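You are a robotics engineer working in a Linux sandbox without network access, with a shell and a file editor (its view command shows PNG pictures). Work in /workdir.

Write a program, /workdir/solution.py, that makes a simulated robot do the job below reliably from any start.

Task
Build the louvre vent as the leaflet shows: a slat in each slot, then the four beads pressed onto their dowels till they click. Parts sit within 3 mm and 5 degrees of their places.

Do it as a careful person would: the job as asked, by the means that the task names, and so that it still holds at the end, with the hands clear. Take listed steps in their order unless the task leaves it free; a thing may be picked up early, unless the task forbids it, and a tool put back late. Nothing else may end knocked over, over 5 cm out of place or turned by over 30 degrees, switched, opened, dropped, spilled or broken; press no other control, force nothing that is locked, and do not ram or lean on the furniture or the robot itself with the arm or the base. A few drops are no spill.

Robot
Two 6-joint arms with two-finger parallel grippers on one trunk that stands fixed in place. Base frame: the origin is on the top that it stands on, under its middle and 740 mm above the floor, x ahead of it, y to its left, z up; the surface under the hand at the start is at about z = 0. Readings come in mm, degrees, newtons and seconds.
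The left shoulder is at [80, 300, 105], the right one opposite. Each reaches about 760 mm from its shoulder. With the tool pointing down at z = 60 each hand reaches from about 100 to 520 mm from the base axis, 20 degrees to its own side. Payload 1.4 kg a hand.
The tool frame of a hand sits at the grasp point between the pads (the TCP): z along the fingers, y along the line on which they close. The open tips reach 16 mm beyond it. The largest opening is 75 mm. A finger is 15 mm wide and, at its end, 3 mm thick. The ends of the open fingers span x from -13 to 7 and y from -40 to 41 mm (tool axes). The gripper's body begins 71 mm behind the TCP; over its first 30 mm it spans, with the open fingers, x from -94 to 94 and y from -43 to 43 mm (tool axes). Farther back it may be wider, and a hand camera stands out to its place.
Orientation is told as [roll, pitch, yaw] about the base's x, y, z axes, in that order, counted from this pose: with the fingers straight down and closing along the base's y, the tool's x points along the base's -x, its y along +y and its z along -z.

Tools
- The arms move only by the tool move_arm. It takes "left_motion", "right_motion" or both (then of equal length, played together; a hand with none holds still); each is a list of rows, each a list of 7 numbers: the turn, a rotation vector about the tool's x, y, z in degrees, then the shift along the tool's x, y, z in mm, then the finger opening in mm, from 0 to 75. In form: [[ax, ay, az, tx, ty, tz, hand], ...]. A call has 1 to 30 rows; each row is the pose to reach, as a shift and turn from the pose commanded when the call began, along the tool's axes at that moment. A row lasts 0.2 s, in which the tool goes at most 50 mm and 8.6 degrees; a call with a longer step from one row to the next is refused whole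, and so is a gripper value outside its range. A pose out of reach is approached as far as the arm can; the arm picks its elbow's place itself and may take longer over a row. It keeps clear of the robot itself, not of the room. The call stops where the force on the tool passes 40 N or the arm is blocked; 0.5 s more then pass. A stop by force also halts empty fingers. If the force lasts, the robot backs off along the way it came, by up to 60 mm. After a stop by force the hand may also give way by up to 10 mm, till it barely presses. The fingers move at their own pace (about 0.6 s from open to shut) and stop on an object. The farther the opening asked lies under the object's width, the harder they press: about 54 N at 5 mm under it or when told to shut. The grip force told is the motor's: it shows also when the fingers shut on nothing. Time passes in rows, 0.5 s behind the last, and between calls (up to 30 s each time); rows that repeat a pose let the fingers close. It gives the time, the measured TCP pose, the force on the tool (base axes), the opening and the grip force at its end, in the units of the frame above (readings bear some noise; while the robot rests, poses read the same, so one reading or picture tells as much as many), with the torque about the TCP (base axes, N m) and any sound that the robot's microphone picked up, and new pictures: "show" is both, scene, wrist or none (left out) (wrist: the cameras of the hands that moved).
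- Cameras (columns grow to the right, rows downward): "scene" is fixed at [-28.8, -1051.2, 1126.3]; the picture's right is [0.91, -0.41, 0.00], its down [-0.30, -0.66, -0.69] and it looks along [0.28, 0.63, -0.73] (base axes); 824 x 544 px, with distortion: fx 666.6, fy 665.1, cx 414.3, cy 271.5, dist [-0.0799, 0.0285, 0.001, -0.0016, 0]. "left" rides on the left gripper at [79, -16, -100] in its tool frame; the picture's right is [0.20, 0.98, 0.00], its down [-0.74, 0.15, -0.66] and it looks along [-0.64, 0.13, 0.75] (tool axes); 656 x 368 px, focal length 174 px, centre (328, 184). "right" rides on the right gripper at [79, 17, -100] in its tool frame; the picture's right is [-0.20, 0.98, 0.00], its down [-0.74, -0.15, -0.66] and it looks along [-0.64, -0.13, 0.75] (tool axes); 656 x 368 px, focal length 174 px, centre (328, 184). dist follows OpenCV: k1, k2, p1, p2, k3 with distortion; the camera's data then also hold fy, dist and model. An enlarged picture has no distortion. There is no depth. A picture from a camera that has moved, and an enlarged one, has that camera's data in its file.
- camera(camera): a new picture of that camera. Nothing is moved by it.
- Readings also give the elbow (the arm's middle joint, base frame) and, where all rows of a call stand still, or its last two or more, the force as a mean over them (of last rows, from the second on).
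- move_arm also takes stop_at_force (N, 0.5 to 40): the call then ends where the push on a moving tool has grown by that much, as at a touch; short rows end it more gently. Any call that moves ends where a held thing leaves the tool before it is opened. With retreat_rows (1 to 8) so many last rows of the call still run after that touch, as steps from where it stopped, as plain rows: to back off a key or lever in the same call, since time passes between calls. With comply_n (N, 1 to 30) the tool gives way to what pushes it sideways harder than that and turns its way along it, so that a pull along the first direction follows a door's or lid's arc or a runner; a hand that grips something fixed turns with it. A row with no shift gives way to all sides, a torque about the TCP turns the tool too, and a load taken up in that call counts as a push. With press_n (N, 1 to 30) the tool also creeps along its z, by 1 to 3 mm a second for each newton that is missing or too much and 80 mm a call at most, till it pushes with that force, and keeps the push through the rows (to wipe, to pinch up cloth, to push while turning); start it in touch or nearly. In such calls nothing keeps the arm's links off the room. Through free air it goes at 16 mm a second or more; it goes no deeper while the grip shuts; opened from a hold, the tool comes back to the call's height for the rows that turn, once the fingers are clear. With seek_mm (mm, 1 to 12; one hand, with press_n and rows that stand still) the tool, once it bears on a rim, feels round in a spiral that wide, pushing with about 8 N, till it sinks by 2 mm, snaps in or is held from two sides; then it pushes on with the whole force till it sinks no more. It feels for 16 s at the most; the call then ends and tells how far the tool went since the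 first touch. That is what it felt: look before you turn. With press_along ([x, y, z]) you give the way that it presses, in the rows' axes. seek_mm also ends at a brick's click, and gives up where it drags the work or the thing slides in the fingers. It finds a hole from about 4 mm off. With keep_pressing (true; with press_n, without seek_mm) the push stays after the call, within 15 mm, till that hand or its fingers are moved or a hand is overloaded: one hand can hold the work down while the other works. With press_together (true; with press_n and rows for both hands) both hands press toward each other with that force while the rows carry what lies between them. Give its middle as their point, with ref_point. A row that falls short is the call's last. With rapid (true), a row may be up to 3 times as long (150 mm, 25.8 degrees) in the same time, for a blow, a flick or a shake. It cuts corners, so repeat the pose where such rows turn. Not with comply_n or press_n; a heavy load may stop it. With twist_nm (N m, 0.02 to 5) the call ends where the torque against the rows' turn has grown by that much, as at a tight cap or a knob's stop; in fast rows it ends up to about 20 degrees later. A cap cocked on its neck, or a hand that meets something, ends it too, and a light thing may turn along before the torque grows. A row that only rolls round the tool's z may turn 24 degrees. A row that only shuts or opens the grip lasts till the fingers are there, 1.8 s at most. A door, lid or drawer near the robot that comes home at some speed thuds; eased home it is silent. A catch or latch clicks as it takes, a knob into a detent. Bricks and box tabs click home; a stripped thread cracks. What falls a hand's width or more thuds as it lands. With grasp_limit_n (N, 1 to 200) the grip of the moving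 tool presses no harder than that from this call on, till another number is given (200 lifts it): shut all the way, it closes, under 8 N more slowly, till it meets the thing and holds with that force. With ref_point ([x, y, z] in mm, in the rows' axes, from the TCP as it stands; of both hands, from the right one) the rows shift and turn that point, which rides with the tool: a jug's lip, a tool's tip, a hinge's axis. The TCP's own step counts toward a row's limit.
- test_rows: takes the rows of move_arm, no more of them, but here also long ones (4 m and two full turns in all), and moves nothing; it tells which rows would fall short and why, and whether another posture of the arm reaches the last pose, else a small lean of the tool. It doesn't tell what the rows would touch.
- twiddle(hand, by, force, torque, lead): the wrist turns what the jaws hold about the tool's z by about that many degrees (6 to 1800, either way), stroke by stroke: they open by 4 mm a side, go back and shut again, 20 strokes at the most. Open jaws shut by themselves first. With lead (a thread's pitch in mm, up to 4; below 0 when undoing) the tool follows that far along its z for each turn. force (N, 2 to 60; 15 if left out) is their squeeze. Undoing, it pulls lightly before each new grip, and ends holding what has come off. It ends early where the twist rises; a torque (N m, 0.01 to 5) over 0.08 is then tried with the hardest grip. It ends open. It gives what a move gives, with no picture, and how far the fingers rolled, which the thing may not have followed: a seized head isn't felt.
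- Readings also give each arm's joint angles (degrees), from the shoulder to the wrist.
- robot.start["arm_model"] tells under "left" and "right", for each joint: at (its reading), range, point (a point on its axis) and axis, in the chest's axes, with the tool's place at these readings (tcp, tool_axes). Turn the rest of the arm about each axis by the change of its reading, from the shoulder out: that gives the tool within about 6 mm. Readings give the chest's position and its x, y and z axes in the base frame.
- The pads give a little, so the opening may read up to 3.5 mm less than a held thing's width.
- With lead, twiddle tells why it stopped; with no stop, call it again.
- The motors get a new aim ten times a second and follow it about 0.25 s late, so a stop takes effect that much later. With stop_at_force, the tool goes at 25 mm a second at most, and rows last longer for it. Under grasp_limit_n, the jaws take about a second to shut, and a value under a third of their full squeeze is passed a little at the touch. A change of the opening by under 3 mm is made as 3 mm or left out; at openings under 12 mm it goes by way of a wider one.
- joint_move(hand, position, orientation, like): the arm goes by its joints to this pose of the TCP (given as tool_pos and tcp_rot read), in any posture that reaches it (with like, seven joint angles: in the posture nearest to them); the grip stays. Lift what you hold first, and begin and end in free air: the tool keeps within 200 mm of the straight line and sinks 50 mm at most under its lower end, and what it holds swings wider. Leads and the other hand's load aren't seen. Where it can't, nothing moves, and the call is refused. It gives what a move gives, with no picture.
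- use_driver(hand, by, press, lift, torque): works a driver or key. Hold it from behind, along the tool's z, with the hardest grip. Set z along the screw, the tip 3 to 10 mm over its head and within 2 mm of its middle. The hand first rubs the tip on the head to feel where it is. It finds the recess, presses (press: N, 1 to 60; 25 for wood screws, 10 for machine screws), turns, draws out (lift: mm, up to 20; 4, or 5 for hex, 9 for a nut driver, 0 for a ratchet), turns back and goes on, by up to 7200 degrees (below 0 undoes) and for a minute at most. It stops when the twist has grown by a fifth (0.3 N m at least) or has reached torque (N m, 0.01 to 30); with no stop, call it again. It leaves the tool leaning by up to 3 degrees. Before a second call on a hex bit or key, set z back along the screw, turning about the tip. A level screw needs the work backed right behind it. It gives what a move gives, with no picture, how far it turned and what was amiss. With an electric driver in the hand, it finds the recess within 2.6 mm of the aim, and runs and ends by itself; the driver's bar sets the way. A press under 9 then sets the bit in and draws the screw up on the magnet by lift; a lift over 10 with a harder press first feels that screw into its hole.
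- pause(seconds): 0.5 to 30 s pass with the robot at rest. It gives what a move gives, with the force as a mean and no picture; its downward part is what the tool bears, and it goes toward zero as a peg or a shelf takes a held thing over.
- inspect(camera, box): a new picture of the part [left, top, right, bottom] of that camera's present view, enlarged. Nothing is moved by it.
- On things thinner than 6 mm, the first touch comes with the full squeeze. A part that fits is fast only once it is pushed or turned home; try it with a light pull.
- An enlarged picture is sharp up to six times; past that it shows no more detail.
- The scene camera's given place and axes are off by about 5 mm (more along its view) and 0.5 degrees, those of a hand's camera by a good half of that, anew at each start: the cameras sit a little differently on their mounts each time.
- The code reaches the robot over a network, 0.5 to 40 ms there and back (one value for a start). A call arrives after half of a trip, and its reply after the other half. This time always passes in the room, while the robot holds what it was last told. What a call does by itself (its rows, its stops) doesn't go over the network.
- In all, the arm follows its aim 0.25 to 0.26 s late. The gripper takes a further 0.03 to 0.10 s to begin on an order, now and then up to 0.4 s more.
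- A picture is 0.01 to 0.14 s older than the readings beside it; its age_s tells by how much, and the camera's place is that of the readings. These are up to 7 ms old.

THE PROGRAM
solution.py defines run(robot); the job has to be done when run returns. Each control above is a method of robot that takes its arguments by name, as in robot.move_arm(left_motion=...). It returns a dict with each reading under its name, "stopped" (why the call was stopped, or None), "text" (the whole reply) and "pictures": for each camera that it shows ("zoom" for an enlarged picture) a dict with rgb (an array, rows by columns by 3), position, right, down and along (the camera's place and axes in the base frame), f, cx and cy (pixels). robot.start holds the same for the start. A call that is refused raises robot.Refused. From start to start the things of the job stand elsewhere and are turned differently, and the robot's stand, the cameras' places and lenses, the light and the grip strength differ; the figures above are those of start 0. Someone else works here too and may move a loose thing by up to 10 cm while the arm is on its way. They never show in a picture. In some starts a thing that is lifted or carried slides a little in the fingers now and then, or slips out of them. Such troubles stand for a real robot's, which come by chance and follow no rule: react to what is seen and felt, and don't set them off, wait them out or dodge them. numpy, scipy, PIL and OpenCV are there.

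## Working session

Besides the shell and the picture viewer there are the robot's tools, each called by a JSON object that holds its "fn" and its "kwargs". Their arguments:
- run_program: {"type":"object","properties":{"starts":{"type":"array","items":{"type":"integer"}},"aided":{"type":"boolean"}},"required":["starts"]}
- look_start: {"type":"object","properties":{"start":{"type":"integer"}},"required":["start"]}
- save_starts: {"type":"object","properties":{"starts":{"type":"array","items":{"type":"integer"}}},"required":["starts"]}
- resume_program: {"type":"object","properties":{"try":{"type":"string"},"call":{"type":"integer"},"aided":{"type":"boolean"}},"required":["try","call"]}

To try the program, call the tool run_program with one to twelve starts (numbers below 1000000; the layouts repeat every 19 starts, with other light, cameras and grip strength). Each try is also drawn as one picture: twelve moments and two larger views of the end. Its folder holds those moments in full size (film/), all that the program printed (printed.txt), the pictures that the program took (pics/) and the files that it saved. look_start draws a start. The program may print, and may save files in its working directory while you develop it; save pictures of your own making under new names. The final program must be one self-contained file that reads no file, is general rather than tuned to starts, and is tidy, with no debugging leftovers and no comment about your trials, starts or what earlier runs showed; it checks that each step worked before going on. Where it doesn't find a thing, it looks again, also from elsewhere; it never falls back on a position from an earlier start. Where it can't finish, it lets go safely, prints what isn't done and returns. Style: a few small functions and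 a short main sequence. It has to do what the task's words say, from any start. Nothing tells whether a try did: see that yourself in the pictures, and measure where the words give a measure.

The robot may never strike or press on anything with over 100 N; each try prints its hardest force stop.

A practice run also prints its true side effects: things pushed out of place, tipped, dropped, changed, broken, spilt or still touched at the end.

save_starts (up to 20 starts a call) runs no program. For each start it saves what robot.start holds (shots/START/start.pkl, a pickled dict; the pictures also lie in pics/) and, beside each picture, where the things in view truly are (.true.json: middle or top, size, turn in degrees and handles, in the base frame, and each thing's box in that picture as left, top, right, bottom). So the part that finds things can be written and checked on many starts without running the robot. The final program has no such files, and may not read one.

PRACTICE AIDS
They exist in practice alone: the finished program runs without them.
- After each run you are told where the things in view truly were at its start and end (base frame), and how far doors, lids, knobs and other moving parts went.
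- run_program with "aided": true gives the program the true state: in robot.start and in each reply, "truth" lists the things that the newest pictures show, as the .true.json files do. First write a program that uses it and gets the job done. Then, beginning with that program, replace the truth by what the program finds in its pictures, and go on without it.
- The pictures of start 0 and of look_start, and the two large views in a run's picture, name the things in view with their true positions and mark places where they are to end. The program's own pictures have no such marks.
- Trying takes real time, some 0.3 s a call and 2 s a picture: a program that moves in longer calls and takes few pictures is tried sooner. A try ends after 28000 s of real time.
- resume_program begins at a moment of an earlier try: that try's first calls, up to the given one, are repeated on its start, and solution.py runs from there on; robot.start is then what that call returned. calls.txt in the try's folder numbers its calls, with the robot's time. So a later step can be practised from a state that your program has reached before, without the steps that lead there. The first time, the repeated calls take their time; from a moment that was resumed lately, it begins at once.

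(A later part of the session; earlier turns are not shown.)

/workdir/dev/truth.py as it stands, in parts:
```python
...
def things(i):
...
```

```bash
cd /workdir/dev; cat p/e_arm.py p/f_plan.py
```

```text
# ---------------------------------------------------------------- an arm that learns its own errors

DOWN = about(EY, 180)
FRICTION = np.array([.25, .28, .3, .65, .75, .7])  # how far each joint trails its command
# The errors: the foot's pose, then for each joint its offset, its sag, and a rest that changes with the posture.
ERRORS = spread(10, 10, 2, .5, .5, 1, *[2] * 6, *[4] * 6, *[.2] * 6)
READING = spread(.1, .1, .1, .05, .05, .05)


class Thing:
    """A shape with its pose on the bench and the doubt about it, in its own axes."""

    def __init__(self, shape, M, doubt=READING):
        self.shape, self.pose, self.doubt = shape, M, doubt

    @property
    def solids(self):
        return placed(self.pose, self.shape.solids)


class Arm:
    def __init__(self, robot, side, sign):
        self.robot, self.side, self.sign = robot, side, sign
        self.foot = pose((60, 300 * sign, 0))
        self.errors, self.doubt = np.zeros(24), ERRORS
        self.read(robot.start)
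        self.aim, self.gap = self.q, self.opening
        self.eye = inv(self.tool()) @ View(robot.start["pictures"][side]).camera
        self.load = self.grip = None

    def read(self, reply):
        turn = Rotation.from_euler("xyz", reply[self.side + "_tcp_rot"], degrees=True).as_rotvec(degrees=True)
        self.q = joints(inv(self.foot) @ pose(reply[self.side + "_tool_pos"], turn) @ DOWN)
        self.opening, self.force = reply[self.side + "_opening"], np.array(reply[self.side + "_wrist_force"])

    def bend(self, q, errors):
        return errors[..., 6:12] + errors[..., 12:18] * levers(q) + errors[..., 18:]

    def chain(self, q, errors=None):
        errors = self.errors if errors is None else errors
        return [self.foot @ untwist(errors[..., :6]) @ M for M in links(q + self.bend(q, errors))]

    def tool(self, q=None):
        """Where the tool truly is at these joint readings."""
        return self.chain(self.q if q is None else q)[-1]

    def solve(self, tool):
        true = joints(inv(self.foot @ untwist(self.errors[:6])) @ tool)
        return true - self.bend(true - self.errors[6:12], self.errors)

    def play(self, postures, gap=None, **options):
        """Moves through the postures; gives the last reply, which is that of a stop if there was one."""
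        self.gap = self.gap if gap is None else gap
        path, before = [self.aim], self.q
        for q in postures:
            steps = links(np.linspace(path[-1], q, 9))[-1]
            steps = twist(inv(steps[:-1]) @ steps[1:])
            count = 8 * max(norm(steps[:, :3], axis=1).max() / 40, norm(steps[:, 3:], axis=1).max() / 7)
            path.extend(np.linspace(path[-1], q, int(count) + 2)[1:])
        for i in range(1, len(path), 30):
            part = np.array(path[i:i + 30])
            rows = np.roll(twist(inv(links(self.aim)[-1]) @ links(part)[-1]), 3, axis=1)
            reply = self.robot.move_arm(**{self.side + "_motion": np.c_[rows, [self.gap] * len(rows)].tolist()}, **options)
            self.read(reply)
            self.aim = self.q if reply["stopped"] else part[-1]
            if reply["stopped"]:
                break
        keep = np.r_[np.ones(18), np.full(6, np.exp(-norm(self.q - before) / 40))]
        self.errors, self.doubt = self.errors * keep, self.doubt * np.outer(keep, keep) + ERRORS * (1 - keep ** 2)
        if self.load:
            self.load.pose = self.tool() @ self.grip
        return reply

    def line(self, goal, speed=60):
        """Postures that lead the tool straight to the goal, each joint led by what its friction takes."""
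        start = self.tool()
        way = twist(inv(start) @ goal)
        count = int(max(norm(way[:3]), 3 * norm(way[3:])) / speed * 5) + 2
        path = self.solve(start @ untwist(np.outer(np.linspace(0, 1, count), way)))
        if leeway(path).min() < 0:
            raise Trouble("out of reach")
        return path[1:] + FRICTION * np.tanh((path[1:] - path[np.maximum(np.arange(1, count) - 3, 0)]) / FRICTION * 2)

    def slide(self, goal, speed=60, gap=None, **options):
        return self.play(self.line(goal, speed), gap, **options)

    def settle(self, goal, shake=2.5):
        """Comes to rest at a goal nearby, in free air: a fading quiver takes the joints' friction out."""
        for _ in range(3):
            q = self.solve(goal)
            quiver = np.arange(shake, .55, -.18)
            self.play([q + FRICTION * size * (-1) ** i for i, size in enumerate(quiver)] + [q])
            close = (abs(twist(inv(goal) @ self.tool())) < (1.3, 1.3, 1.3, .5, .5, .5)).all()
            self.aim = self.aim + (self.q - self.aim) * (.25 if close else .8)
            if close:
                break

    def fingers(self, gap, **options):
        return self.play([self.aim] * 3, gap, **options)

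    def view(self, box=(0, 0, 656, 368)):
        return View(self.robot.inspect(camera=self.side, box=list(box))["pictures"]["zoom"])

    def find_fingers(self):
        """Finds out how the camera truly sits against the fingers."""
        M = inv(self.eye)
        mount = carried(self.eye) @ spread(3, 3, 3, .35, .35, .35) @ carried(self.eye).T
        score, x, _ = locate(self.view((164, 130, 492, 314)), hand_shape(round(self.opening, 1)), M, mount, [])
        if score > .6:
            self.eye = inv(M @ untwist(x))
        return score > .6

    def hiders(self, things):
        camera = self.tool() @ self.eye
        return placed(inv(self.eye), hand_shape(round(self.opening, 1)).solids) + placed(inv(camera), [s for t in things for s in t.solids])

    def see(self, view, thing, others, least=.45):
        """Fits a thing that is not in this hand, and learns from it where the arm and the thing are."""
        tool = self.tool()
        to_thing = carried(inv(thing.pose) @ tool)
        effect = -to_thing @ twist(inv(tool) @ self.chain(self.q, self.errors + .01 * np.eye(24))[-1]).T / .01
        doubt = effect @ self.doubt @ effect.T + thing.doubt + to_thing @ READING @ to_thing.T
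        M = inv(tool @ self.eye) @ thing.pose
        score, x, left = locate(view, thing.shape, M, doubt, self.hiders(others))
        if score < least:
            return False
        gain, own = self.doubt @ effect.T @ inv(doubt), thing.doubt @ inv(doubt)
        self.errors, self.doubt = self.errors + gain @ x, self.doubt - gain @ (doubt - left) @ gain.T
        if thing.doubt.any():
            thing.pose = self.tool() @ self.eye @ M @ untwist(x)
            thing.doubt = thing.doubt - own @ (doubt - left) @ own.T
        if self.load:
            self.load.pose = self.tool() @ self.grip
        return True

    def see_load(self, view, doubt, others=()):
        """Fits the thing in this hand."""
        score, x, _ = locate(view, self.load.shape, inv(self.eye) @ self.grip, doubt, self.hiders(others))
        if score > .4:
            self.grip = self.grip @ untwist(x)
            self.load.pose = self.tool() @ self.grip
        return score > .4


# ---------------------------------------------------------------- choosing grips and ways

FIXTURES = [np.array([[0, 0, 1, 4.]])] + [solid(grid((x - r, x + r), (y - r, y + r), (0, 170)))
                                          for x, y, r in ((0, 0, 55), (60, 300, 45), (60, -300, 45))]
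HOVER, DETOUR = 42, 12  # the height over a grip; what a hand-over costs


@functools.cache
def hand_bulk(opening, sign):
    """The hand with its camera and wrist, with a margin: its solids, and points on them."""
    wide = max(51, opening / 2 + 31)
    parts = [grid(np.linspace(-98, 15, 4), np.linspace(-wide, wide, 4), (-53, -95)), grid((-85, 0), (-42, 42), (-95, -215)),
             grid((58, 102), np.add((-22, 22), -17 * sign), (-80, -130))]
    fingers = [grid(np.linspace(back, 7, 3), np.multiply(SIDES, opening / 2 + out), [z])
               for z, back, out in np.r_[np.linspace(*FINGER[:2], 4), np.linspace(*FINGER[1:], 3)[1:]]]
    return hand_shape(opening).solids[:4] + [solid(part) for part in parts], np.concatenate(parts + fingers)


def width_in(shape, grip):
    return 2 * shape.half[abs(grip[1, :3]).argmax()]


def gap_for(shape, grip):
    """The opening that takes the thing with some room."""
    return max(width_in(shape, grip) + 9, 18)


@functools.cache
def grips_of(shape):
    """The ways to hold a bar, as its poses in the tool's axes, and how awkward each is."""
    grips, costs = [], []
    for roll, flip, offset, tilt in grid(range(0, 360, 90), (0, 180), shape.offsets, range(-30, 51, 10)):
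        half = shape.half[1 if roll % 180 else 2]
        depth = min(13, 2 * half - 1.5 - 7 * abs(np.sin(np.radians(tilt))))
        grips.append(pose((0, 0, 16), (0, tilt, 0)) @ pose((-offset, 0, half - depth)) @ DOWN @ about(EX, roll) @ about(EZ, flip))
        costs.append((tilt / 30) ** 2 + ((offset - shape.offsets[0]) / 40) ** 2 + (3 if roll % 180 else 0))
    return np.array(grips), np.array(costs)


def room(bench, arm, tools, gap, skip=(), load=False):
    """How far the hand, and with it its load if asked, stays from everything else at these tool poses."""
    things = [t for t in bench.things if t not in skip and t is not arm.load]
    other = bench.other(arm)
    solids, points = hand_bulk(round(gap), arm.sign)
    if load and arm.load:
        points = np.r_[points, apply(arm.grip, arm.load.shape.edges["at"][::6])]
    around = FIXTURES + [s for t in things for s in t.solids]
    around += [] if other in skip else placed(other.tool(), hand_bulk(round(other.opening), other.sign)[0])
    marks = np.concatenate([apply(t.pose, t.shape.edges["at"][::7]) for t in things] + [[(0, 0, -999)]])
    return np.minimum(clearance(apply(tools, points), around), clearance(apply(inv(tools), marks), solids))


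def strain(bench, arm, stations, gap, skip=()):
    """For each row of tool poses that the hand has to pass, how tight it is; infinite where it can't be done."""
    spare = leeway(arm.solve(stations)).min(1)
    cost, can = np.full(len(stations), np.inf), spare > 3
    if can.any():
        free = room(bench, arm, stations[can, 0], gap, skip)
        cost[can] = np.where(free > .5, 4 * np.exp(-spare[can] / 6) + 4 * np.exp(-free.clip(0) / 3), np.inf)
    return cost


def picking(bench, arm, thing):
    """The cost of taking the thing up with each of its grips."""
    grips, cost = grips_of(thing.shape)
    tools = thing.pose @ inv(grips)
    cost = np.where(abs(tools[:, 2, 1]) < .75, cost, np.inf) + 3 * abs(tools[:, 2, 1])
    stations = np.stack([along(EZ, up) @ tools for up in (0, HOVER)], 1)
    gaps = np.array([gap_for(thing.shape, grip) for grip in grips])
    for gap in set(gaps):
        some = (gaps == gap) & (tools[:, 2, 2] < -.4) & np.isfinite(cost)
        cost[(gaps == gap) & ~some] = np.inf
        cost[some] += strain(bench, arm, stations[some], gap, [bench.other(arm)])
    return cost


def placing(bench, arm, shape, grips, seat, skip=()):
    """The cost of putting a thing held by each grip at its seat, for each of its turns that look alike."""
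    ways = (grips[:, None] @ shape.alike).reshape(-1, 4, 4)
    cost = np.full(len(ways), np.inf)
    some = (abs(ways[:, 1, 1]) > .95) & (ways[:, 2, 2] < -.4)
    stations = np.stack([seat.pose @ along(EZ, up) @ inv(ways[some]) for up in (seat.release, seat.entry + 25)], 1)
    cost[some] = strain(bench, arm, stations, 2 * shape.half[1] + 8, [bench.other(arm), *skip])
    return cost.reshape(len(grips), -1)


def onward(bench, arm, shape, seat, skip=()):
    """For each grip, the cost from holding the thing on: of placing it, or of passing it to the other hand."""
    grips, cost = grips_of(shape)
    return np.minimum(placing(bench, arm, shape, grips, seat, skip).min(1), DETOUR + cost)


def plan_pick(bench, things, seat):
    """The cheapest choice of thing, arm and grip for filling the seat."""
    best = (np.inf,)
    for arm in bench.arms:
        rest = onward(bench, arm, things[0].shape, seat, things[:1] * (len(things) == 1))
        for thing in things:
            cost = picking(bench, arm, thing) + rest + norm(thing.pose[:3, 3] - seat.pose[:3, 3]) / 500
            best = min(best, (cost.min(), thing, arm, grips_of(thing.shape)[0][cost.argmin()]), key=lambda plan: plan[0])
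    if np.isinf(best[0]):
        raise Trouble(f"no {things[0].shape.name} can be reached")
    return best[1:]


MEETINGS = np.array([pose((x, y, z), (0, 0, yaw)) @ about(EX, roll) for x, y, z, yaw, roll in
                     grid((240, 300, 360), (-50, 0, 50), (150, 210), (-20, 0, 20, 160, 180, 200), range(0, 360, 30))])


def plan_meeting(bench, giver, seat):
    """Where the other hand can best take the giver's load, and with which grip."""
    taker, thing = bench.other(giver), giver.load
    grips, cost = grips_of(thing.shape)
    cost = cost + onward(bench, taker, thing.shape, seat, [thing])
    solids, points = hand_bulk(round(giver.opening + 12), giver.sign)
    for i, grip in enumerate(grips):
        own_solids, own_points = hand_bulk(round(gap_for(thing.shape, grip)), taker.sign)
        M = np.array([giver.grip @ inv(grip) @ along(EZ, -back) for back in (0, 20)])
        free = min(clearance(apply(M, own_points), solids + placed(giver.grip, thing.shape.solids)).min() + 2,
                   clearance(apply(inv(M), points), own_solids).min())
        cost[i] += np.inf if free < 5 else 4 * np.exp(-free / 8)
    giving = strain(bench, giver, MEETINGS[:, None] @ inv(giver.grip) @ along(EZ, [0, -HOVER]), giver.opening + 12, [taker])
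    places, best = np.argsort(giving)[:min(250, np.isfinite(giving).sum())], (np.inf,)
    for i in np.argsort(cost)[:40]:
        if cost[i] < best[0] and len(places):
            stations = MEETINGS[places, None] @ inv(grips[i]) @ along(EZ, [0, -HOVER])
            total = cost[i] + giving[places] + strain(bench, taker, stations, gap_for(thing.shape, grips[i]), [giver, thing])
            best = min(best, (total.min(), MEETINGS[places[total.argmin()]], grips[i]), key=lambda plan: plan[0])
    if np.isinf(best[0]):
        raise Trouble(f"the hands can't pass the {thing.shape.name}")
    return best[1:]


def plan_way(bench, arm, goal):
    """Postures from here to the goal posture, in an arch just high enough to clear everything."""
    count = int(abs(goal - arm.q).max() / 4) + 6
    t = (1 - np.cos(np.linspace(0, np.pi, count)))[:, None] / 2
    ways = []
    for height, ahead in grid((0, 6, 14, 25, 40), (0, .3, -.3)):
        way = arm.q + (goal - arm.q) * t - height * np.sin(np.pi * t) ** .7 * (0, 1, ahead * 2, 0, 0, 0)
        way = way.clip(LIMITS[0] + 1, LIMITS[1] - 1)
        tools = arm.tool(way)
        free = room(bench, arm, tools, max(arm.gap, arm.opening), load=True)
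        need = np.minimum(*[free[end] - 2 + .25 * norm(tools[:, :3, 3] - tools[end, :3, 3], axis=1) for end in (0, -1)])
        ways.append(((free - np.minimum(need, 22)).min(), free[1:].min() - min(free[0], 3), way[1:]))
        if ways[-1][0] >= 0:
            break
    _, free, way = max(ways, key=lambda w: w[0])
    if free < 0:
        raise Trouble("there is no free way")
    return way
```

```bash
cd /workdir/dev; for f in dbg.py hook.py show.py exp2.py exp3.py t4.py t6.py truth.py; do echo "#### $f"; cat $f; done; ls /workdir /workdir/runs /workdir/shots
```

```text
#### dbg.py
import sys,pickle,time,glob,os
sys.path.insert(0,'/workdir/dev')
import cv2,numpy as np
np.set_printoptions(precision=2,suppress=True,linewidth=170)
def source(upto='z'): return ''.join(open(f).read() for f in sorted(glob.glob('/workdir/dev/p/*.py')) if os.path.basename(f)[0]<=upto)
def build(upto='z'):
    import types; m=types.ModuleType('sol'); src=source(upto); fn=f'/tmp/sol_{os.getpid()}.py'; open(fn,'w').write(src); exec(compile(src,fn,'exec'),m.__dict__); return m
def load(f): return pickle.load(open(f,'rb'))
def mont(ims,cols,out,size=None):
    if size: ims=[cv2.resize(i,size,interpolation=cv2.INTER_AREA) for i in ims]
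    h=max(i.shape[0] for i in ims); w=max(i.shape[1] for i in ims)
    rows=(len(ims)+cols-1)//cols; M=np.zeros((rows*h,cols*w,3),np.uint8)
    for k,i in enumerate(ims): M[k//cols*h:k//cols*h+i.shape[0],k%cols*w:k%cols*w+i.shape[1]]=i
    cv2.imwrite(out if '/' in out else '/workdir/v/'+out,M[...,::-1])
def draw(S,view,items,hiders=(),k=1,gamma=.75,text=None,r=10):
    im=cv2.resize((255*(view.rgb/255)**gamma).astype('u1'),None,fx=k,fy=k,interpolation=cv2.INTER_CUBIC)
    for (shape,M),col in zip(items,[(255,0,255),(0,255,255),(255,255,0),(0,0,255)]*5):
        for u in S.visible(view,shape,M,list(hiders))[1]: cv2.circle(im,(int(u[0]*k*16-8),int(u[1]*k*16-8)),r,col,-1,cv2.LINE_AA,4)
    if text: cv2.putText(im,text,(4,im.shape[0]-6),0,.5,(255,255,0),1,cv2.LINE_AA)
    return im
#### hook.py
from dbg import *
def hook(S,robot,verbose=True):
    os.makedirs('ov',exist_ok=True); st=dict(n=0,calls=0,t=0); loc=S.locate; V=S.View.__init__
    def vinit(s,p): V(s,p); s.pic=p
    S.View.__init__=vinit
    names={id(getattr(S,k)):k for k in('FRAME','SLAT','LONG_BEAD','SHORT_BEAD')}
    def locate(views,shape,M,doubt,hiders=(),*a,**k):
        s,x,c=out=loc(views,shape,M,doubt,hiders,*a,**k); st['n']+=1; nm=names.get(id(shape),'other')
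        if verbose: print(f"   L{st['n']} c{st['calls']} {nm} {s:.2f}",x,np.sqrt(np.diag(c)))
        pickle.dump(([{k:(cv2.imencode('.png',v)[1] if k=='rgb' else v) for k,v in w.pic.items()} for w in views],nm if nm!='other' else (shape.edges,shape.solids),M,doubt,list(hiders),out),open(f"ov/{st['n']}.pkl",'wb'))
        return out
    S.locate=locate
    class R:
        start=robot.start; Refused=robot.Refused
        def __getattr__(s,k):
            f=getattr(robot,k)
            def g(**kw):
                r=f(**kw); st['calls']+=1; st['last']=r
                if r.get('stopped'): print('   STOP',st['calls'],r['stopped'][:200])
                for l in r['text'].split('\n'):
                    if 'sound' in l.lower() or 'click' in l or 'thud' in l or 'short' in l or 'reach' in l: print('   TXT',st['calls'],l[:200])
                return r
            return g
    return R(),st
#### show.py
from dbg import *
S=build('c')
def get(run,n):
    pics,nm,M,doubt,hid,out=load(glob.glob(f'/workdir/runs/{run}*/ov/{n}.pkl')[0])
    views=[S.View({**p,'rgb':cv2.imdecode(p['rgb'],1)}) for p in pics]
    if isinstance(nm,str): sh=getattr(S,nm)
    else: sh=S.Shape(); sh.edges,sh.solids=nm
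    return views,sh,M,doubt,hid,out
if __name__=='__main__':
    ims=[]; k=float(os.environ.get('K',1)); crop=eval(os.environ.get('C','None'))
    for n in sys.argv[2:]:
        views,sh,M,doubt,hid,(s,x,c)=get(sys.argv[1],n)
        for v in views[:int(os.environ.get('V',9))]:
            im=draw(S,v,[] if os.environ.get('N') else [(sh,M@S.untwist(x))],hid,k=k,r=8 if k==1 else 12)
            if crop: im=np.ascontiguousarray(im[int(crop[1]*k):int(crop[3]*k),int(crop[0]*k):int(crop[2]*k)])
            cv2.putText(im,f'{n} {s:.2f}',(4,im.shape[0]-6),0,.5,(255,255,0),1,cv2.LINE_AA); ims.append(im)
    mont(ims,max(1,min(len(ims),1700//ims[0].shape[1])),'a.png')
#### exp2.py
import sys; sys.path.insert(0,'/workdir/dev')
from hook import *
S=build('e'); globals().update({k:v for k,v in S.__dict__.items() if not k.startswith('__')})
def run(robot):
    R,st=hook(S,robot); a=Arm(R,'right',-1); l=Arm(R,'left',1)
    frame=Thing(FRAME,pose([290,4,0]),np.zeros((6,6)))
    th=[t for t in robot.start['truth'] if t['name']=='louvre slat' and t['centre'][1]<0]
    slats=[Thing(SLAT,pose(np.array(t['centre'])+[4,4,0],[0,0,t['yaw']+90]),spread(4,4,.3,1,.3,1.5)) for t in th]
    l.play([l.solve(pose([200,520,140],[0,0,55])@DOWN)])
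    a.play([a.solve(pose([300,-200,130],[0,0,0])@DOWN)],50); print(a.find_fingers())
    for p,t in(([290,-150,120],[0,0,0]),([290,-100,110],[30,0,0]),([340,-100,110],[0,0,60])):
        a.play([a.solve(pose(p,t)@DOWN)],20); a.see([a.view()],frame,slats); print(a.errors)
    for k in range(2):
        s=slats[k]; oth=[t for t in slats if t is not s]
        G=pose([0,0,18+3])@DOWN
        a.play([a.solve(along(EZ,70)@s.pose@G)],20); a.play([a.solve(along(EZ,25)@s.pose@G)])
        v=a.view(); a.see([v],s,oth+[frame]); print('slat',twist(s.pose))
        a.settle(along(EZ,20)@s.pose@G); vs=[a.view(),a.view((200,0,420,124)),a.view((220,90,440,214))]; a.see(vs,s,oth+[frame]); print('slat',twist(s.pose))
        a.slide(s.pose@G); print('err',twist(inv(s.pose@G)@a.tool())); a.settle(s.pose@G,1.5); print('err',twist(inv(s.pose@G)@a.tool()))
        a.see([a.view()],s,oth+[frame]); print('err',twist(inv(s.pose@G)@a.tool()))
        r=a.fingers(0); print(a.opening,r['right_grasp_force'],a.force)
        a.load,a.grip=s,inv(G); a.slide(along(EZ,60)@a.tool()); print(a.opening,a.force)
        vs=[a.view(),a.view((200,0,420,124)),a.view((220,90,440,214))]; a.see_load(vs,spread(2,.4,2,1,2,.5),oth); print('grip',twist(G@a.grip))
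        seat=frame.pose@pose([0,SLOT_YS[k],40],[35,0,0])
        T=lambda d:seat@along(EZ,18+d)@inv(a.grip)
        a.play([a.solve(along(EZ,30)@T(20))]); a.slide(T(12))
        for d in(8,5):
            v=[a.view()]; a.see(v,frame,slats); a.see_load(v,spread(.5,.2,.5,.5,.5,.3),[frame]); print('in slot',twist(inv(seat)@s.pose)); a.settle(T(d),2)
        v=[a.view(),a.view((200,0,420,124)),a.view((220,90,440,214))]; a.see(v,frame,slats); a.see_load(v,spread(.5,.2,.5,.5,.5,.3),[frame]); print('in slot',twist(inv(seat)@s.pose),a.force)
        for d in(0,-5,-10,-20,-30):
            r=a.slide(T(d),20,stop_at_force=15); print(d,twist(inv(seat)@s.pose),a.force)
            v=[a.view()]; a.see(v,frame,slats); a.see_load(v,spread(.5,.2,.5,.5,1,.3),[frame]); print('   seen',twist(inv(seat)@s.pose),'grip',twist(G@a.grip))
            if r['stopped']: print(r['text']); break
        a.fingers(16); a.load=None; a.slide(a.tool()@along(EZ,-45)); s.pose=seat@along(EZ,-22); s.doubt=spread(.5,.5,5,1,2,.3)
        v=[a.view()]; a.see(v,frame,slats); a.see(v,s,[frame],.2); print('end',twist(inv(seat)@s.pose))
        a.slide(along(EZ,40)@a.tool())
#### exp3.py
import sys; sys.path.insert(0,'/workdir/dev')
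from dbg import *
S=build('e'); globals().update({k:v for k,v in S.__dict__.items() if not k.startswith('__')})
def run(robot):
    arms=[Arm(robot,'left',1),Arm(robot,'right',-1)]; out={'start':robot.start,'w':[]}; t0=time.time()
    for a in arms:
        a.play([a.solve(along(EZ,15)@a.tool()),np.array([85*a.sign,-8,105,78,0,0.])],50)
        out['f'+a.side]=(robot.inspect(camera=a.side,box=[164,130,492,314])['pictures']['zoom'],a.q,a.opening)
    out['full']=robot.inspect(camera='scene',box=[0,0,824,544])['pictures']['zoom']
    v=View(out['full']); u=v.project(apply(inv(v.camera),grid((80,680),(-680,680),(0,50)))); lo,hi=u.min(0).clip(0),np.minimum(u.max(0),v.size)
    k=((hi-lo)/v.size).max(); lo=np.clip((lo+hi-k*v.size)/2,0,v.size*(1-k)); size=v.size*k/2
    out['tiles']=[robot.inspect(camera='scene',box=[int(round(b)) for b in (*(lo+size*ij),*(lo+size*(ij+1)))])['pictures']['zoom'] for ij in grid((0,1),(0,1))]
    for a in arms:
        for h in(50,10,-30):
            a.play([np.array([h*a.sign,-8,105,78,0,0.])],10); out['w'].append((a.side,a.q,a.opening,robot.inspect(camera=a.side,box=[0,0,656,368])['pictures']['zoom']))
        a.play([np.array([85*a.sign,-8,105,78,0,0.])])
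    pickle.dump(out,open('survey.pkl','wb')); print(round(k,2),round(time.time()-t0))
#### t4.py
from dbg import *; import truth; S=build('e'); globals().update({k:v for k,v in S.__dict__.items() if not k.startswith('__')})
def H(n): ys=42*(np.arange(n)-(n-1)/2); return holder_shape(n,ys),pose(),46,TOP,[(0,y,72,3) for y in ys],np.arange(-90,90,3)
K={'frame':(FRAME,pose(),40,TOP,[(0,0,95,195),(0,0,-65,165)],np.arange(-90,90,2)),'leaflet':(LEAFLET,pose(),0,BRIGHTER,[(15,0,15,210)],np.arange(-44,45,2)),'holder5':H(5),'holder4':H(4),
 'long bead':(LONG_BEAD,pose([0,0,6]),7,REDDER,[(0,0,164,12)],np.arange(-90,90,2)),'short bead':(SHORT_BEAD,pose([0,0,6]),7,REDDER,[(0,0,88,12)],np.arange(-90,90,3))}
for i in map(int,sys.argv[1:]):
    D=load(f'../runs/009_start{i}/survey.pkl'); v=View(D['full']); cam=v.camera; T=truth.things(i); t0=time.time()
    for n,(sh,rest,level,cue,bars,yaws) in K.items():
        out=[]
        for M in spots(v,cam,level,np.array(cue),bars,yaws,6):
            M=M@rest; C=inv(cam)@M; A=carried(inv(C)); doubt=spread(3,3,1,.2,.2,1.5)+(A@spread(5,5,10,.5,.5,.5)@A.T if n=='frame' else spread(0,15*(n=='leaflet'),2,.3,.3,0))
            s,x,_=locate(v,sh,C,doubt,[]); M=M@untwist(x); e=min((M[:2,3]-t[:2] for t in T[n]),key=norm); out.append((s,e,M,C@untwist(x)))
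        print(i,n,' '.join(f'{s:.2f}'+(f'*({e[0]:.0f},{e[1]:.0f},{M[2,3]:.0f})' if norm(e)<30 else '') for s,e,M,_ in out))
        if n=='frame':
            s,e,M,C=max(out,key=lambda o:o[0]); cam=pose([*M[:2,3],0],[0,0,twist(M)[5]])@inv(C)
            print('   flip',round(locate(v,sh,C@about(EZ,180),spread(1,1,1,.2,.2,.2),[])[0],2),twist(M)[5].round(1))
    print(round(time.time()-t0,1),'s')
#### t6.py
from dbg import *; import truth,collections; S=build('f'); globals().update({k:v for k,v in S.__dict__.items() if not k.startswith('__')})
Seat=collections.namedtuple('Seat','shape pose entry release')
class B:
    def other(s,a): return s.arms[a is s.arms[0]]
class Rb: start=load('../shots/2/start.pkl')
def desc(sh,g):
    G,_=grips_of(sh); i=np.argmin(abs(G-g).sum((1,2))); r=grid(range(0,360,90),(0,180),sh.offsets,range(-30,51,10))[i]; return f'{"W" if r[0]%180 else ""}{r[2]:.0f}/{r[3]:.0f}'
for i in map(int,sys.argv[1:]):
    T=truth.things(i); b=B(); b.arms=[Arm(Rb,'left',1),Arm(Rb,'right',-1)]; P=lambda t,z=0:pose([t[0],t[1],z],[0,0,t[2]]); F=P(T['frame'][0]); t0=time.time()
    REST=lambda a:np.array([85*a.sign,-8,105,78,0,0.])
    for a in b.arms: a.q=REST(a)
    b.things=[Thing(FRAME,F),Thing(LEAFLET,P(T['leaflet'][0]))]; loose=[]
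    for n in(4,5):
        H=P(T['holder%d'%n][0]); b.things.append(Thing(holder_shape(n),H)); loose+=[Thing(SLAT,H@pose([0,42*(k-(n-1)/2),28])) for k in range(n)]
    loose+=[Thing(sh,P(t,6)) for sh in(LONG_BEAD,SHORT_BEAD) for t in T[sh.name]]; b.things+=loose
    for t in loose[9:11]:
        if abs(t.pose[0,3]-F[0,3])<60: t.pose=F@pose([-140,0,6],[0,0,90])
    seats=[Seat(SLAT,F@pose([0,y,40],[35,0,0])@along(EZ,-24.4),42.4,10) for y in SLOT_YS]+[Seat(LONG_BEAD,F@pose([x,0,46],[0,0,90]),10,3) for x in(76.5,-76.5)]+[Seat(SHORT_BEAD,F@pose([0,y,46]),10,3) for y in(-177,177)]
    out=[]
    for seat in seats:
      o=''
      try:
        th,a,g=plan_pick(b,[t for t in loose if t.shape is seat.shape],seat); o=a.side[0]+desc(th.shape,g); loose.remove(th)
        q=a.solve(along(EZ,HOVER)@th.pose@inv(g)); a.gap=a.opening=gap_for(th.shape,g); plan_way(b,a,q); a.q=q; a.load,a.grip=th,g; a.gap=a.opening=width_in(th.shape,g)
        for k in range(3):
            c=placing(b,a,th.shape,a.grip[None],seat)[0]
            if np.isfinite(c.min()): break
            M,g=plan_meeting(b,a,seat); q=a.solve(M@inv(a.grip)); plan_way(b,a,q); a.q=q; th.pose=M; t=b.other(a); t.gap=t.opening=gap_for(th.shape,g); plan_way(b,t,t.solve(M@inv(g)@along(EZ,-HOVER)))
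            t.q=t.solve(M@inv(g)); t.load,t.grip,a.load=th,g,None; a.q=a.solve(a.tool()@along(EZ,-HOVER)); plan_way(b,a,REST(a)); a.q=REST(a); a=t; o+='>'+a.side[0]+desc(th.shape,g)
            if len(sys.argv)==2: print(twist(M))
        else: raise Trouble('loop')
        a.grip=a.grip@th.shape.alike[c.argmin()]; q=a.solve(seat.pose@along(EZ,seat.entry+25)@inv(a.grip)); plan_way(b,a,q); a.q=q; a.load=None; th.pose=seat.pose; plan_way(b,a,REST(a)); o+=f'({c.min():.1f})'
      except Trouble as e: o+=' !!'+str(e)
      for a in b.arms: a.q=REST(a); a.load=None
      out.append(o)
    print(i,' '.join(out[:9]),'|',' '.join(out[9:]),round(time.time()-t0),'s',flush=True)
#### truth.py
import json,numpy as np
FR={0:(330,-150),1:(235,-150),2:(285,0),3:(340,150),4:(285,-100),5:(335,-250),6:(335,250),7:(335,-50),8:(335,-50),9:(335,-50),10:(325,-50),11:(335,-100),12:(285,-200),13:(285,-100),14:(335,-50),15:(335,-70),16:(285,-50),17:(325,-50),18:(285,-100)}
def things(i):
    th={}
    for c in ['scene','left','right']:
        for t in json.load(open(f'/workdir/shots/{i%19}/pics/000_{c}.true.json'))['things']: th[(t['name'],tuple(t['centre']))]=t
    out={}
    for t in th.values():
        n=t['name']; x,y,z=t['centre']; yaw=t['yaw']+(0 if n=='long bead' else 90)
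        if n=='slat holder': n='holder%d'%(5 if t['size'][0]>180 else 4)
        if n=='leaflet': x-=96*np.cos(np.radians(yaw)); y-=96*np.sin(np.radians(yaw))
        out.setdefault(n,[]).append((x,y,yaw))
    out['frame']=[(*FR[i%19],0)]
    out.setdefault('leaflet',[(FR[i%19][0]+236,FR[i%19][1],0)])
    return out
/workdir:
dev
dump.py
pics
runs
shots
solution.py
start0
v

/workdir/runs:
002_start2
003_start2
004_start2
004_start9
005_start2
006_start2
007_start2
008_start2
009_start0
009_start1
009_start2
009_start3
009_start4
009_start5
009_start6
009_start7
009_start8
009_start9

/workdir/shots:
0
1
10
11
12
13
14
15
16
17
18
2
3
4
5
6
7
8
9
```

View /workdir/start0/pics/000_scene.png

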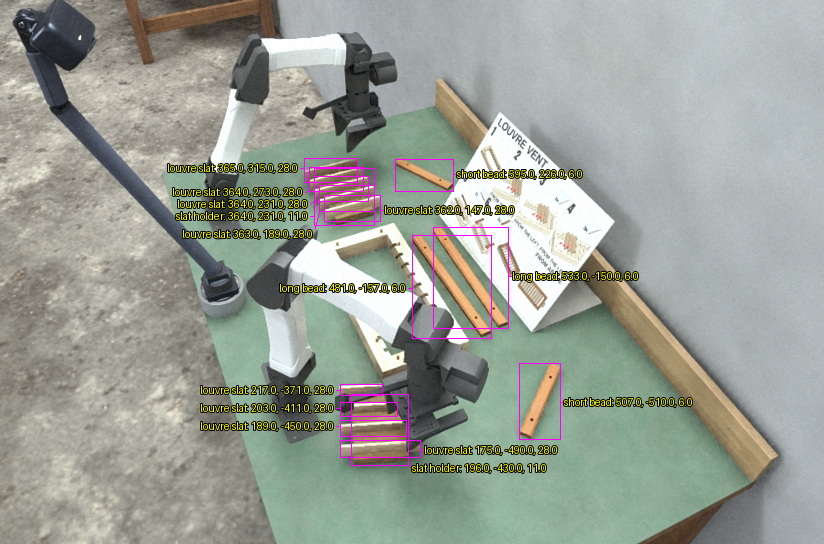

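```bash
cd /workdir/dev; (OMP_NUM_THREADS=1 python3 t6.py 0 1 2 3 4 5 6 7 8 9 > /tmp/a.txt 2>&1 &) ; OMP_NUM_THREADS=1 python3 t6.py 10 11 12 13 14 15 16 17 18 > /tmp/b.txt 2>&1; sleep 20; cat /tmp/a.txt /tmp/b.txt
```

```text
0 r0/10(2.8) r0/10(0.2) r0/0(0.3) r0/0(0.2) r0/40(1.9) l0/0>r15/10(0.1) l0/0>r15/10(0.1) l0/0>r0/0(0.1) l0/0>r0/0(0.1) | r45/10(1.1) r45/-10(1.1) r0/20(0.9) l0/30(0.9) 9 s
1 r0/10(3.1) r0/0(0.7) r0/0(0.4) r0/0(0.2) r0/-10(0.4) r0/-10(0.4) l0/0>r0/0(0.1) l0/0>r0/0(0.1) l0/0>r0/0(0.1) | r45/0(1.0) l85/10(1.0) r0/10(1.1) l0/10(1.0) 10 s
2 r0/10(2.7) r0/10(0.1) r0/0(0.1) r0/0(0.1) l0/0>r0/0(0.1) l0/0>r0/0(0.1) l0/40(3.6) l0/40(2.4) l0/0>r0/0(0.1) | r45/10(1.1) l45/20(0.9) r0/10(0.9) l0/10(0.9) 9 s
3 r0/10(2.7) r0/10(0.1) r0/0(0.1) r0/0(0.1) l0/30(0.6) l0/20(0.9) l0/20(0.4) l0/20(0.3) l0/10(0.4) | l45/0(1.3) l45/30(0.9) r0/10(1.0) l0/10(0.9) 7 s
4 r0/10(2.7) r0/10(0.1) r0/10(0.1) r0/10(0.1) l0/0>r0/0(0.1) l0/0>r0/0(0.1) l0/-10>r15/0(0.1) l0/-20>r15/0(0.1) l0/-20>r15/0(0.1) | r45/10(1.0) r45/10(1.0) r0/10(0.9) l0/10(1.0) 11 s
5 r0/20(3.4) r0/20(0.3) r0/10(0.5) r0/10(0.3) r0/10(0.2) r0/20(0.1) l0/0>r15/10(0.1) l0/0>r15/10(0.1) l0/0>r15/10(0.1) | r45/10(1.2) r45/-10(1.0) r0/20(0.9) l0/20(1.1) 8 s
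6 r0/10(2.7) r0/0(0.1) r0/0(0.1) r0/0(0.1) l0/20(0.3) l0/10(0.5) l0/10(0.3) l0/10(0.2) l0/10(0.1) | l45/0(1.1) l45/-20(0.8) r0/20(1.1) l20/20(0.9) 5 s
7 r0/10(2.7) r0/10(0.1) r0/0(0.1) r0/0(0.1) l0/0>r0/0(0.1) l0/0>r0/0(0.1) l0/0>r0/0(0.1) l0/40(3.1) l0/40(2.1) | r45/20(1.0) r45/30(0.9) r0/10(0.9) l0/10(0.9) 8 s
8 r0/10(2.7) r0/10(0.1) r0/10(0.1) r0/10(0.1) l0/0>r0/0(0.1) l0/0>r0/0(0.1) l0/0>r0/0(0.1) l0/40(3.1) l0/0>r0/0(0.1) | r45/10(1.2) l45/20(0.9) r0/20(0.9) l0/20(0.9) 10 s
9 r0/10(2.7) r0/10(0.1) r0/0(0.1) r0/0(0.1) l0/0>r0/0(0.1) l0/0>r0/0(0.1) l0/0>r0/0(0.1) l0/40(3.1) l0/40(2.1) | r45/20(1.0) r45/30(0.9) r0/10(0.9) l0/10(0.9) 9 s
10 r0/10(2.7) r0/10(0.1) r0/0(0.1) r0/0(0.1) l0/0>r0/0(0.1) l0/0>r0/0(0.1) l0/0>r0/0(0.1) l0/0>r0/0(0.1) l0/0>r0/0(0.1) | r45/20(1.0) r45/30(0.9) r0/20(0.9) l0/10(0.9) 10 s
11 r0/10(2.7) r0/10(0.1) r0/20(0.2) r0/30(0.3) r0/-10(0.3) r0/-10(0.4) l0/0>r0/0(0.1) l0/0>r0/0(0.1) l0/0>r0/0(0.1) | r45/20(1.0) r45/30(0.9) r0/10(0.9) l0/10(1.0) 9 s
12 r0/10(3.3) r0/10(0.4) r0/10(0.3) r0/10(0.2) r0/10(0.1) r0/20(0.2) r0/20(0.2) r0/30(0.4) l0/0>r0/0(0.1) | r45/0(1.1) r45/-10(1.2) r0/20(0.9) l0/10(1.1) 6 s
13 r0/10(2.7) r0/10(0.1) r0/0(0.1) r0/-10(1.8) l0/0>r0/0(0.1) l0/0>r0/0(0.1) l0/0>r0/0(0.1) l0/0>r0/0(0.1) l0/0>r0/0(0.1) | r45/10(1.0) r45/20(0.9) r0/10(0.9) l0/20(0.9) 10 s
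14 r0/10(2.7) r0/10(0.1) r0/-10(0.5) l0/0>r15/10(0.1) l0/0>r0/0(0.1) l0/0>r0/0(0.1) l0/0>r0/0(0.1) l0/40(3.1) r0/-20>l0/40(2.1) | r45/20(1.0) r45/30(0.9) r0/10(0.9) l-20/40(0.9) 12 s
15 r0/10(2.7) r0/10(0.1) r0/10(0.1) r0/10(0.1) l0/0>r15/10(0.1) l0/0>r0/0(0.1) l0/-10>r15/0(0.1) l0/-10>r15/0(0.1) l0/-10>r15/0(0.1) | r45/20(1.0) r45/30(0.9) r0/30(0.9) l0/10(1.0) 11 s
16 r0/10(2.7) r0/10(0.1) r0/0(0.1) l0/0>r15/10(0.1) l0/0>r0/0(0.1) l0/0>r0/0(0.1) l0/0>r0/0(0.1) l0/0>r0/0(0.1) r0/-20>l0/40(2.8) | l45/20(0.9) r45/20(0.9) r0/10(0.9) l0/10(0.9) 11 s
17 r0/10(2.7) r0/10(0.1) r0/0(0.1) r0/10(0.1) r15/30(0.6) l0/0>r0/0(0.1) l0/0>r0/0(0.1) l0/0>r0/0(0.1) l0/0>r0/0(0.1) | l45/20(1.0) r45/30(0.9) r0/20(0.9) l0/10(0.9) 10 s
18 r0/10(2.7) r0/10(0.1) r0/10(0.1) r0/10(0.1) r0/-10(0.3) r0/40(1.9) l0/0>r0/0(0.1) l0/0>r0/0(0.1) l0/0>r0/0(0.1) | r45/10(1.0) r45/10(1.0) r0/10(0.9) l0/10(1.0) 8 s
```

```bash
cd /workdir/dev; python3 -c "
import truth
for i in range(19):
    T=truth.things(i); print(i,' '.join(k.replace(' bead','')+':'+','.join('(%d %d %d)'%(x,y,(a+90)%180-90) for x,y,a in v) for k,v in T.items() if k not in('louvre slat',)))
"
```

```text
0 long:(481 -157 -88),(533 -150 -90) short:(595 226 -62),(507 -510 39) holder5:(364 231 -1) holder4:(196 -430 -20) frame:(330 -150 0) leaflet:(566 -150 0)
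1 long:(351 -5 -89),(418 -200 86) short:(437 268 -90),(321 -597 -83) leaflet:(471 -244 -2) holder5:(224 194 -6) holder4:(140 -513 11) frame:(235 -150 0)
2 long:(431 -56 -90),(478 -14 -88) short:(389 539 18),(515 -343 -29) holder4:(265 -352 -36) holder5:(240 351 -11) leaflet:(522 -2 1) frame:(285 0 0)
3 long:(516 -38 -87),(328 153 -74) short:(467 445 80),(442 -140 76) holder4:(250 -216 3) holder5:(199 475 -29) leaflet:(566 157 -3) frame:(340 150 0)
4 long:(433 -102 -89),(484 -95 -90) short:(513 283 57),(413 -444 37) holder5:(188 273 -6) holder4:(227 -468 -17) leaflet:(520 -119 -2) frame:(285 -100 0)
5 long:(475 -151 86),(533 -250 -90) short:(550 173 -47),(505 -569 -18) holder5:(312 141 -16) leaflet:(569 -258 -1) holder4:(205 -577 27) frame:(335 -250 0)
6 long:(466 192 -87),(533 250 -90) short:(534 551 8),(444 -90 59) leaflet:(570 248 -1) holder4:(195 -92 6) holder5:(269 599 16) frame:(335 250 0)
7 long:(484 -53 87),(535 -51 -90) short:(466 206 5),(438 -382 -15) holder5:(292 311 -10) holder4:(238 -367 -25) leaflet:(569 -48 0) frame:(335 -50 0)
8 long:(484 44 85),(348 -50 -88) short:(531 334 33),(556 -287 -10) holder5:(254 293 -14) holder4:(294 -406 -11) leaflet:(544 36 -4) frame:(335 -50 0)
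9 long:(481 -30 89),(532 -111 89) short:(462 295 30),(503 -354 29) holder5:(284 337 -11) holder4:(234 -407 -9) leaflet:(570 -52 1) frame:(335 -50 0)
10 long:(475 -71 84),(533 -50 -90) short:(469 304 -60),(576 -342 -13) holder4:(243 -404 -14) holder5:(281 311 25) leaflet:(567 -55 1) frame:(325 -50 0)
11 long:(480 4 -89),(533 -100 -90) short:(206 397 0),(413 -442 70) holder5:(243 221 13) holder4:(186 -399 -10) leaflet:(572 -94 0) frame:(335 -100 0)
12 long:(425 -164 86),(483 -216 -90) short:(270 331 -9),(517 -470 -11) leaflet:(524 -207 1) holder5:(246 144 8) holder4:(256 -540 -17) frame:(285 -200 0)
13 long:(428 -195 -89),(484 -83 -89) short:(548 197 41),(405 -500 -33) holder5:(258 254 -9) leaflet:(518 -129 2) holder4:(193 -455 -6) frame:(285 -100 0)
14 long:(475 -51 -90),(518 -26 -89) short:(605 314 63),(473 -426 -15) holder5:(334 339 23) holder4:(211 -354 20) leaflet:(570 -39 2) frame:(335 -50 0)
15 long:(483 -78 89),(534 -50 -90) short:(387 330 -67),(531 -478 -84) holder4:(354 -454 18) holder5:(199 239 -12) frame:(335 -70 0) leaflet:(571 -70 0)
16 long:(435 33 -89),(487 -39 89) short:(384 455 22),(449 -390 39) holder5:(260 291 -5) holder4:(207 -398 20) leaflet:(520 -80 0) frame:(285 -50 0)
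17 long:(480 -2 -86),(533 -50 -90) short:(504 265 -52),(563 -447 -25) holder4:(290 -419 -34) holder5:(236 278 16) leaflet:(571 -131 2) frame:(325 -50 0)
18 long:(433 -143 88),(483 -100 -90) short:(461 172 31),(508 -406 8) holder4:(290 -445 4) holder5:(251 234 5) frame:(285 -100 0) leaflet:(521 -100 0)
```

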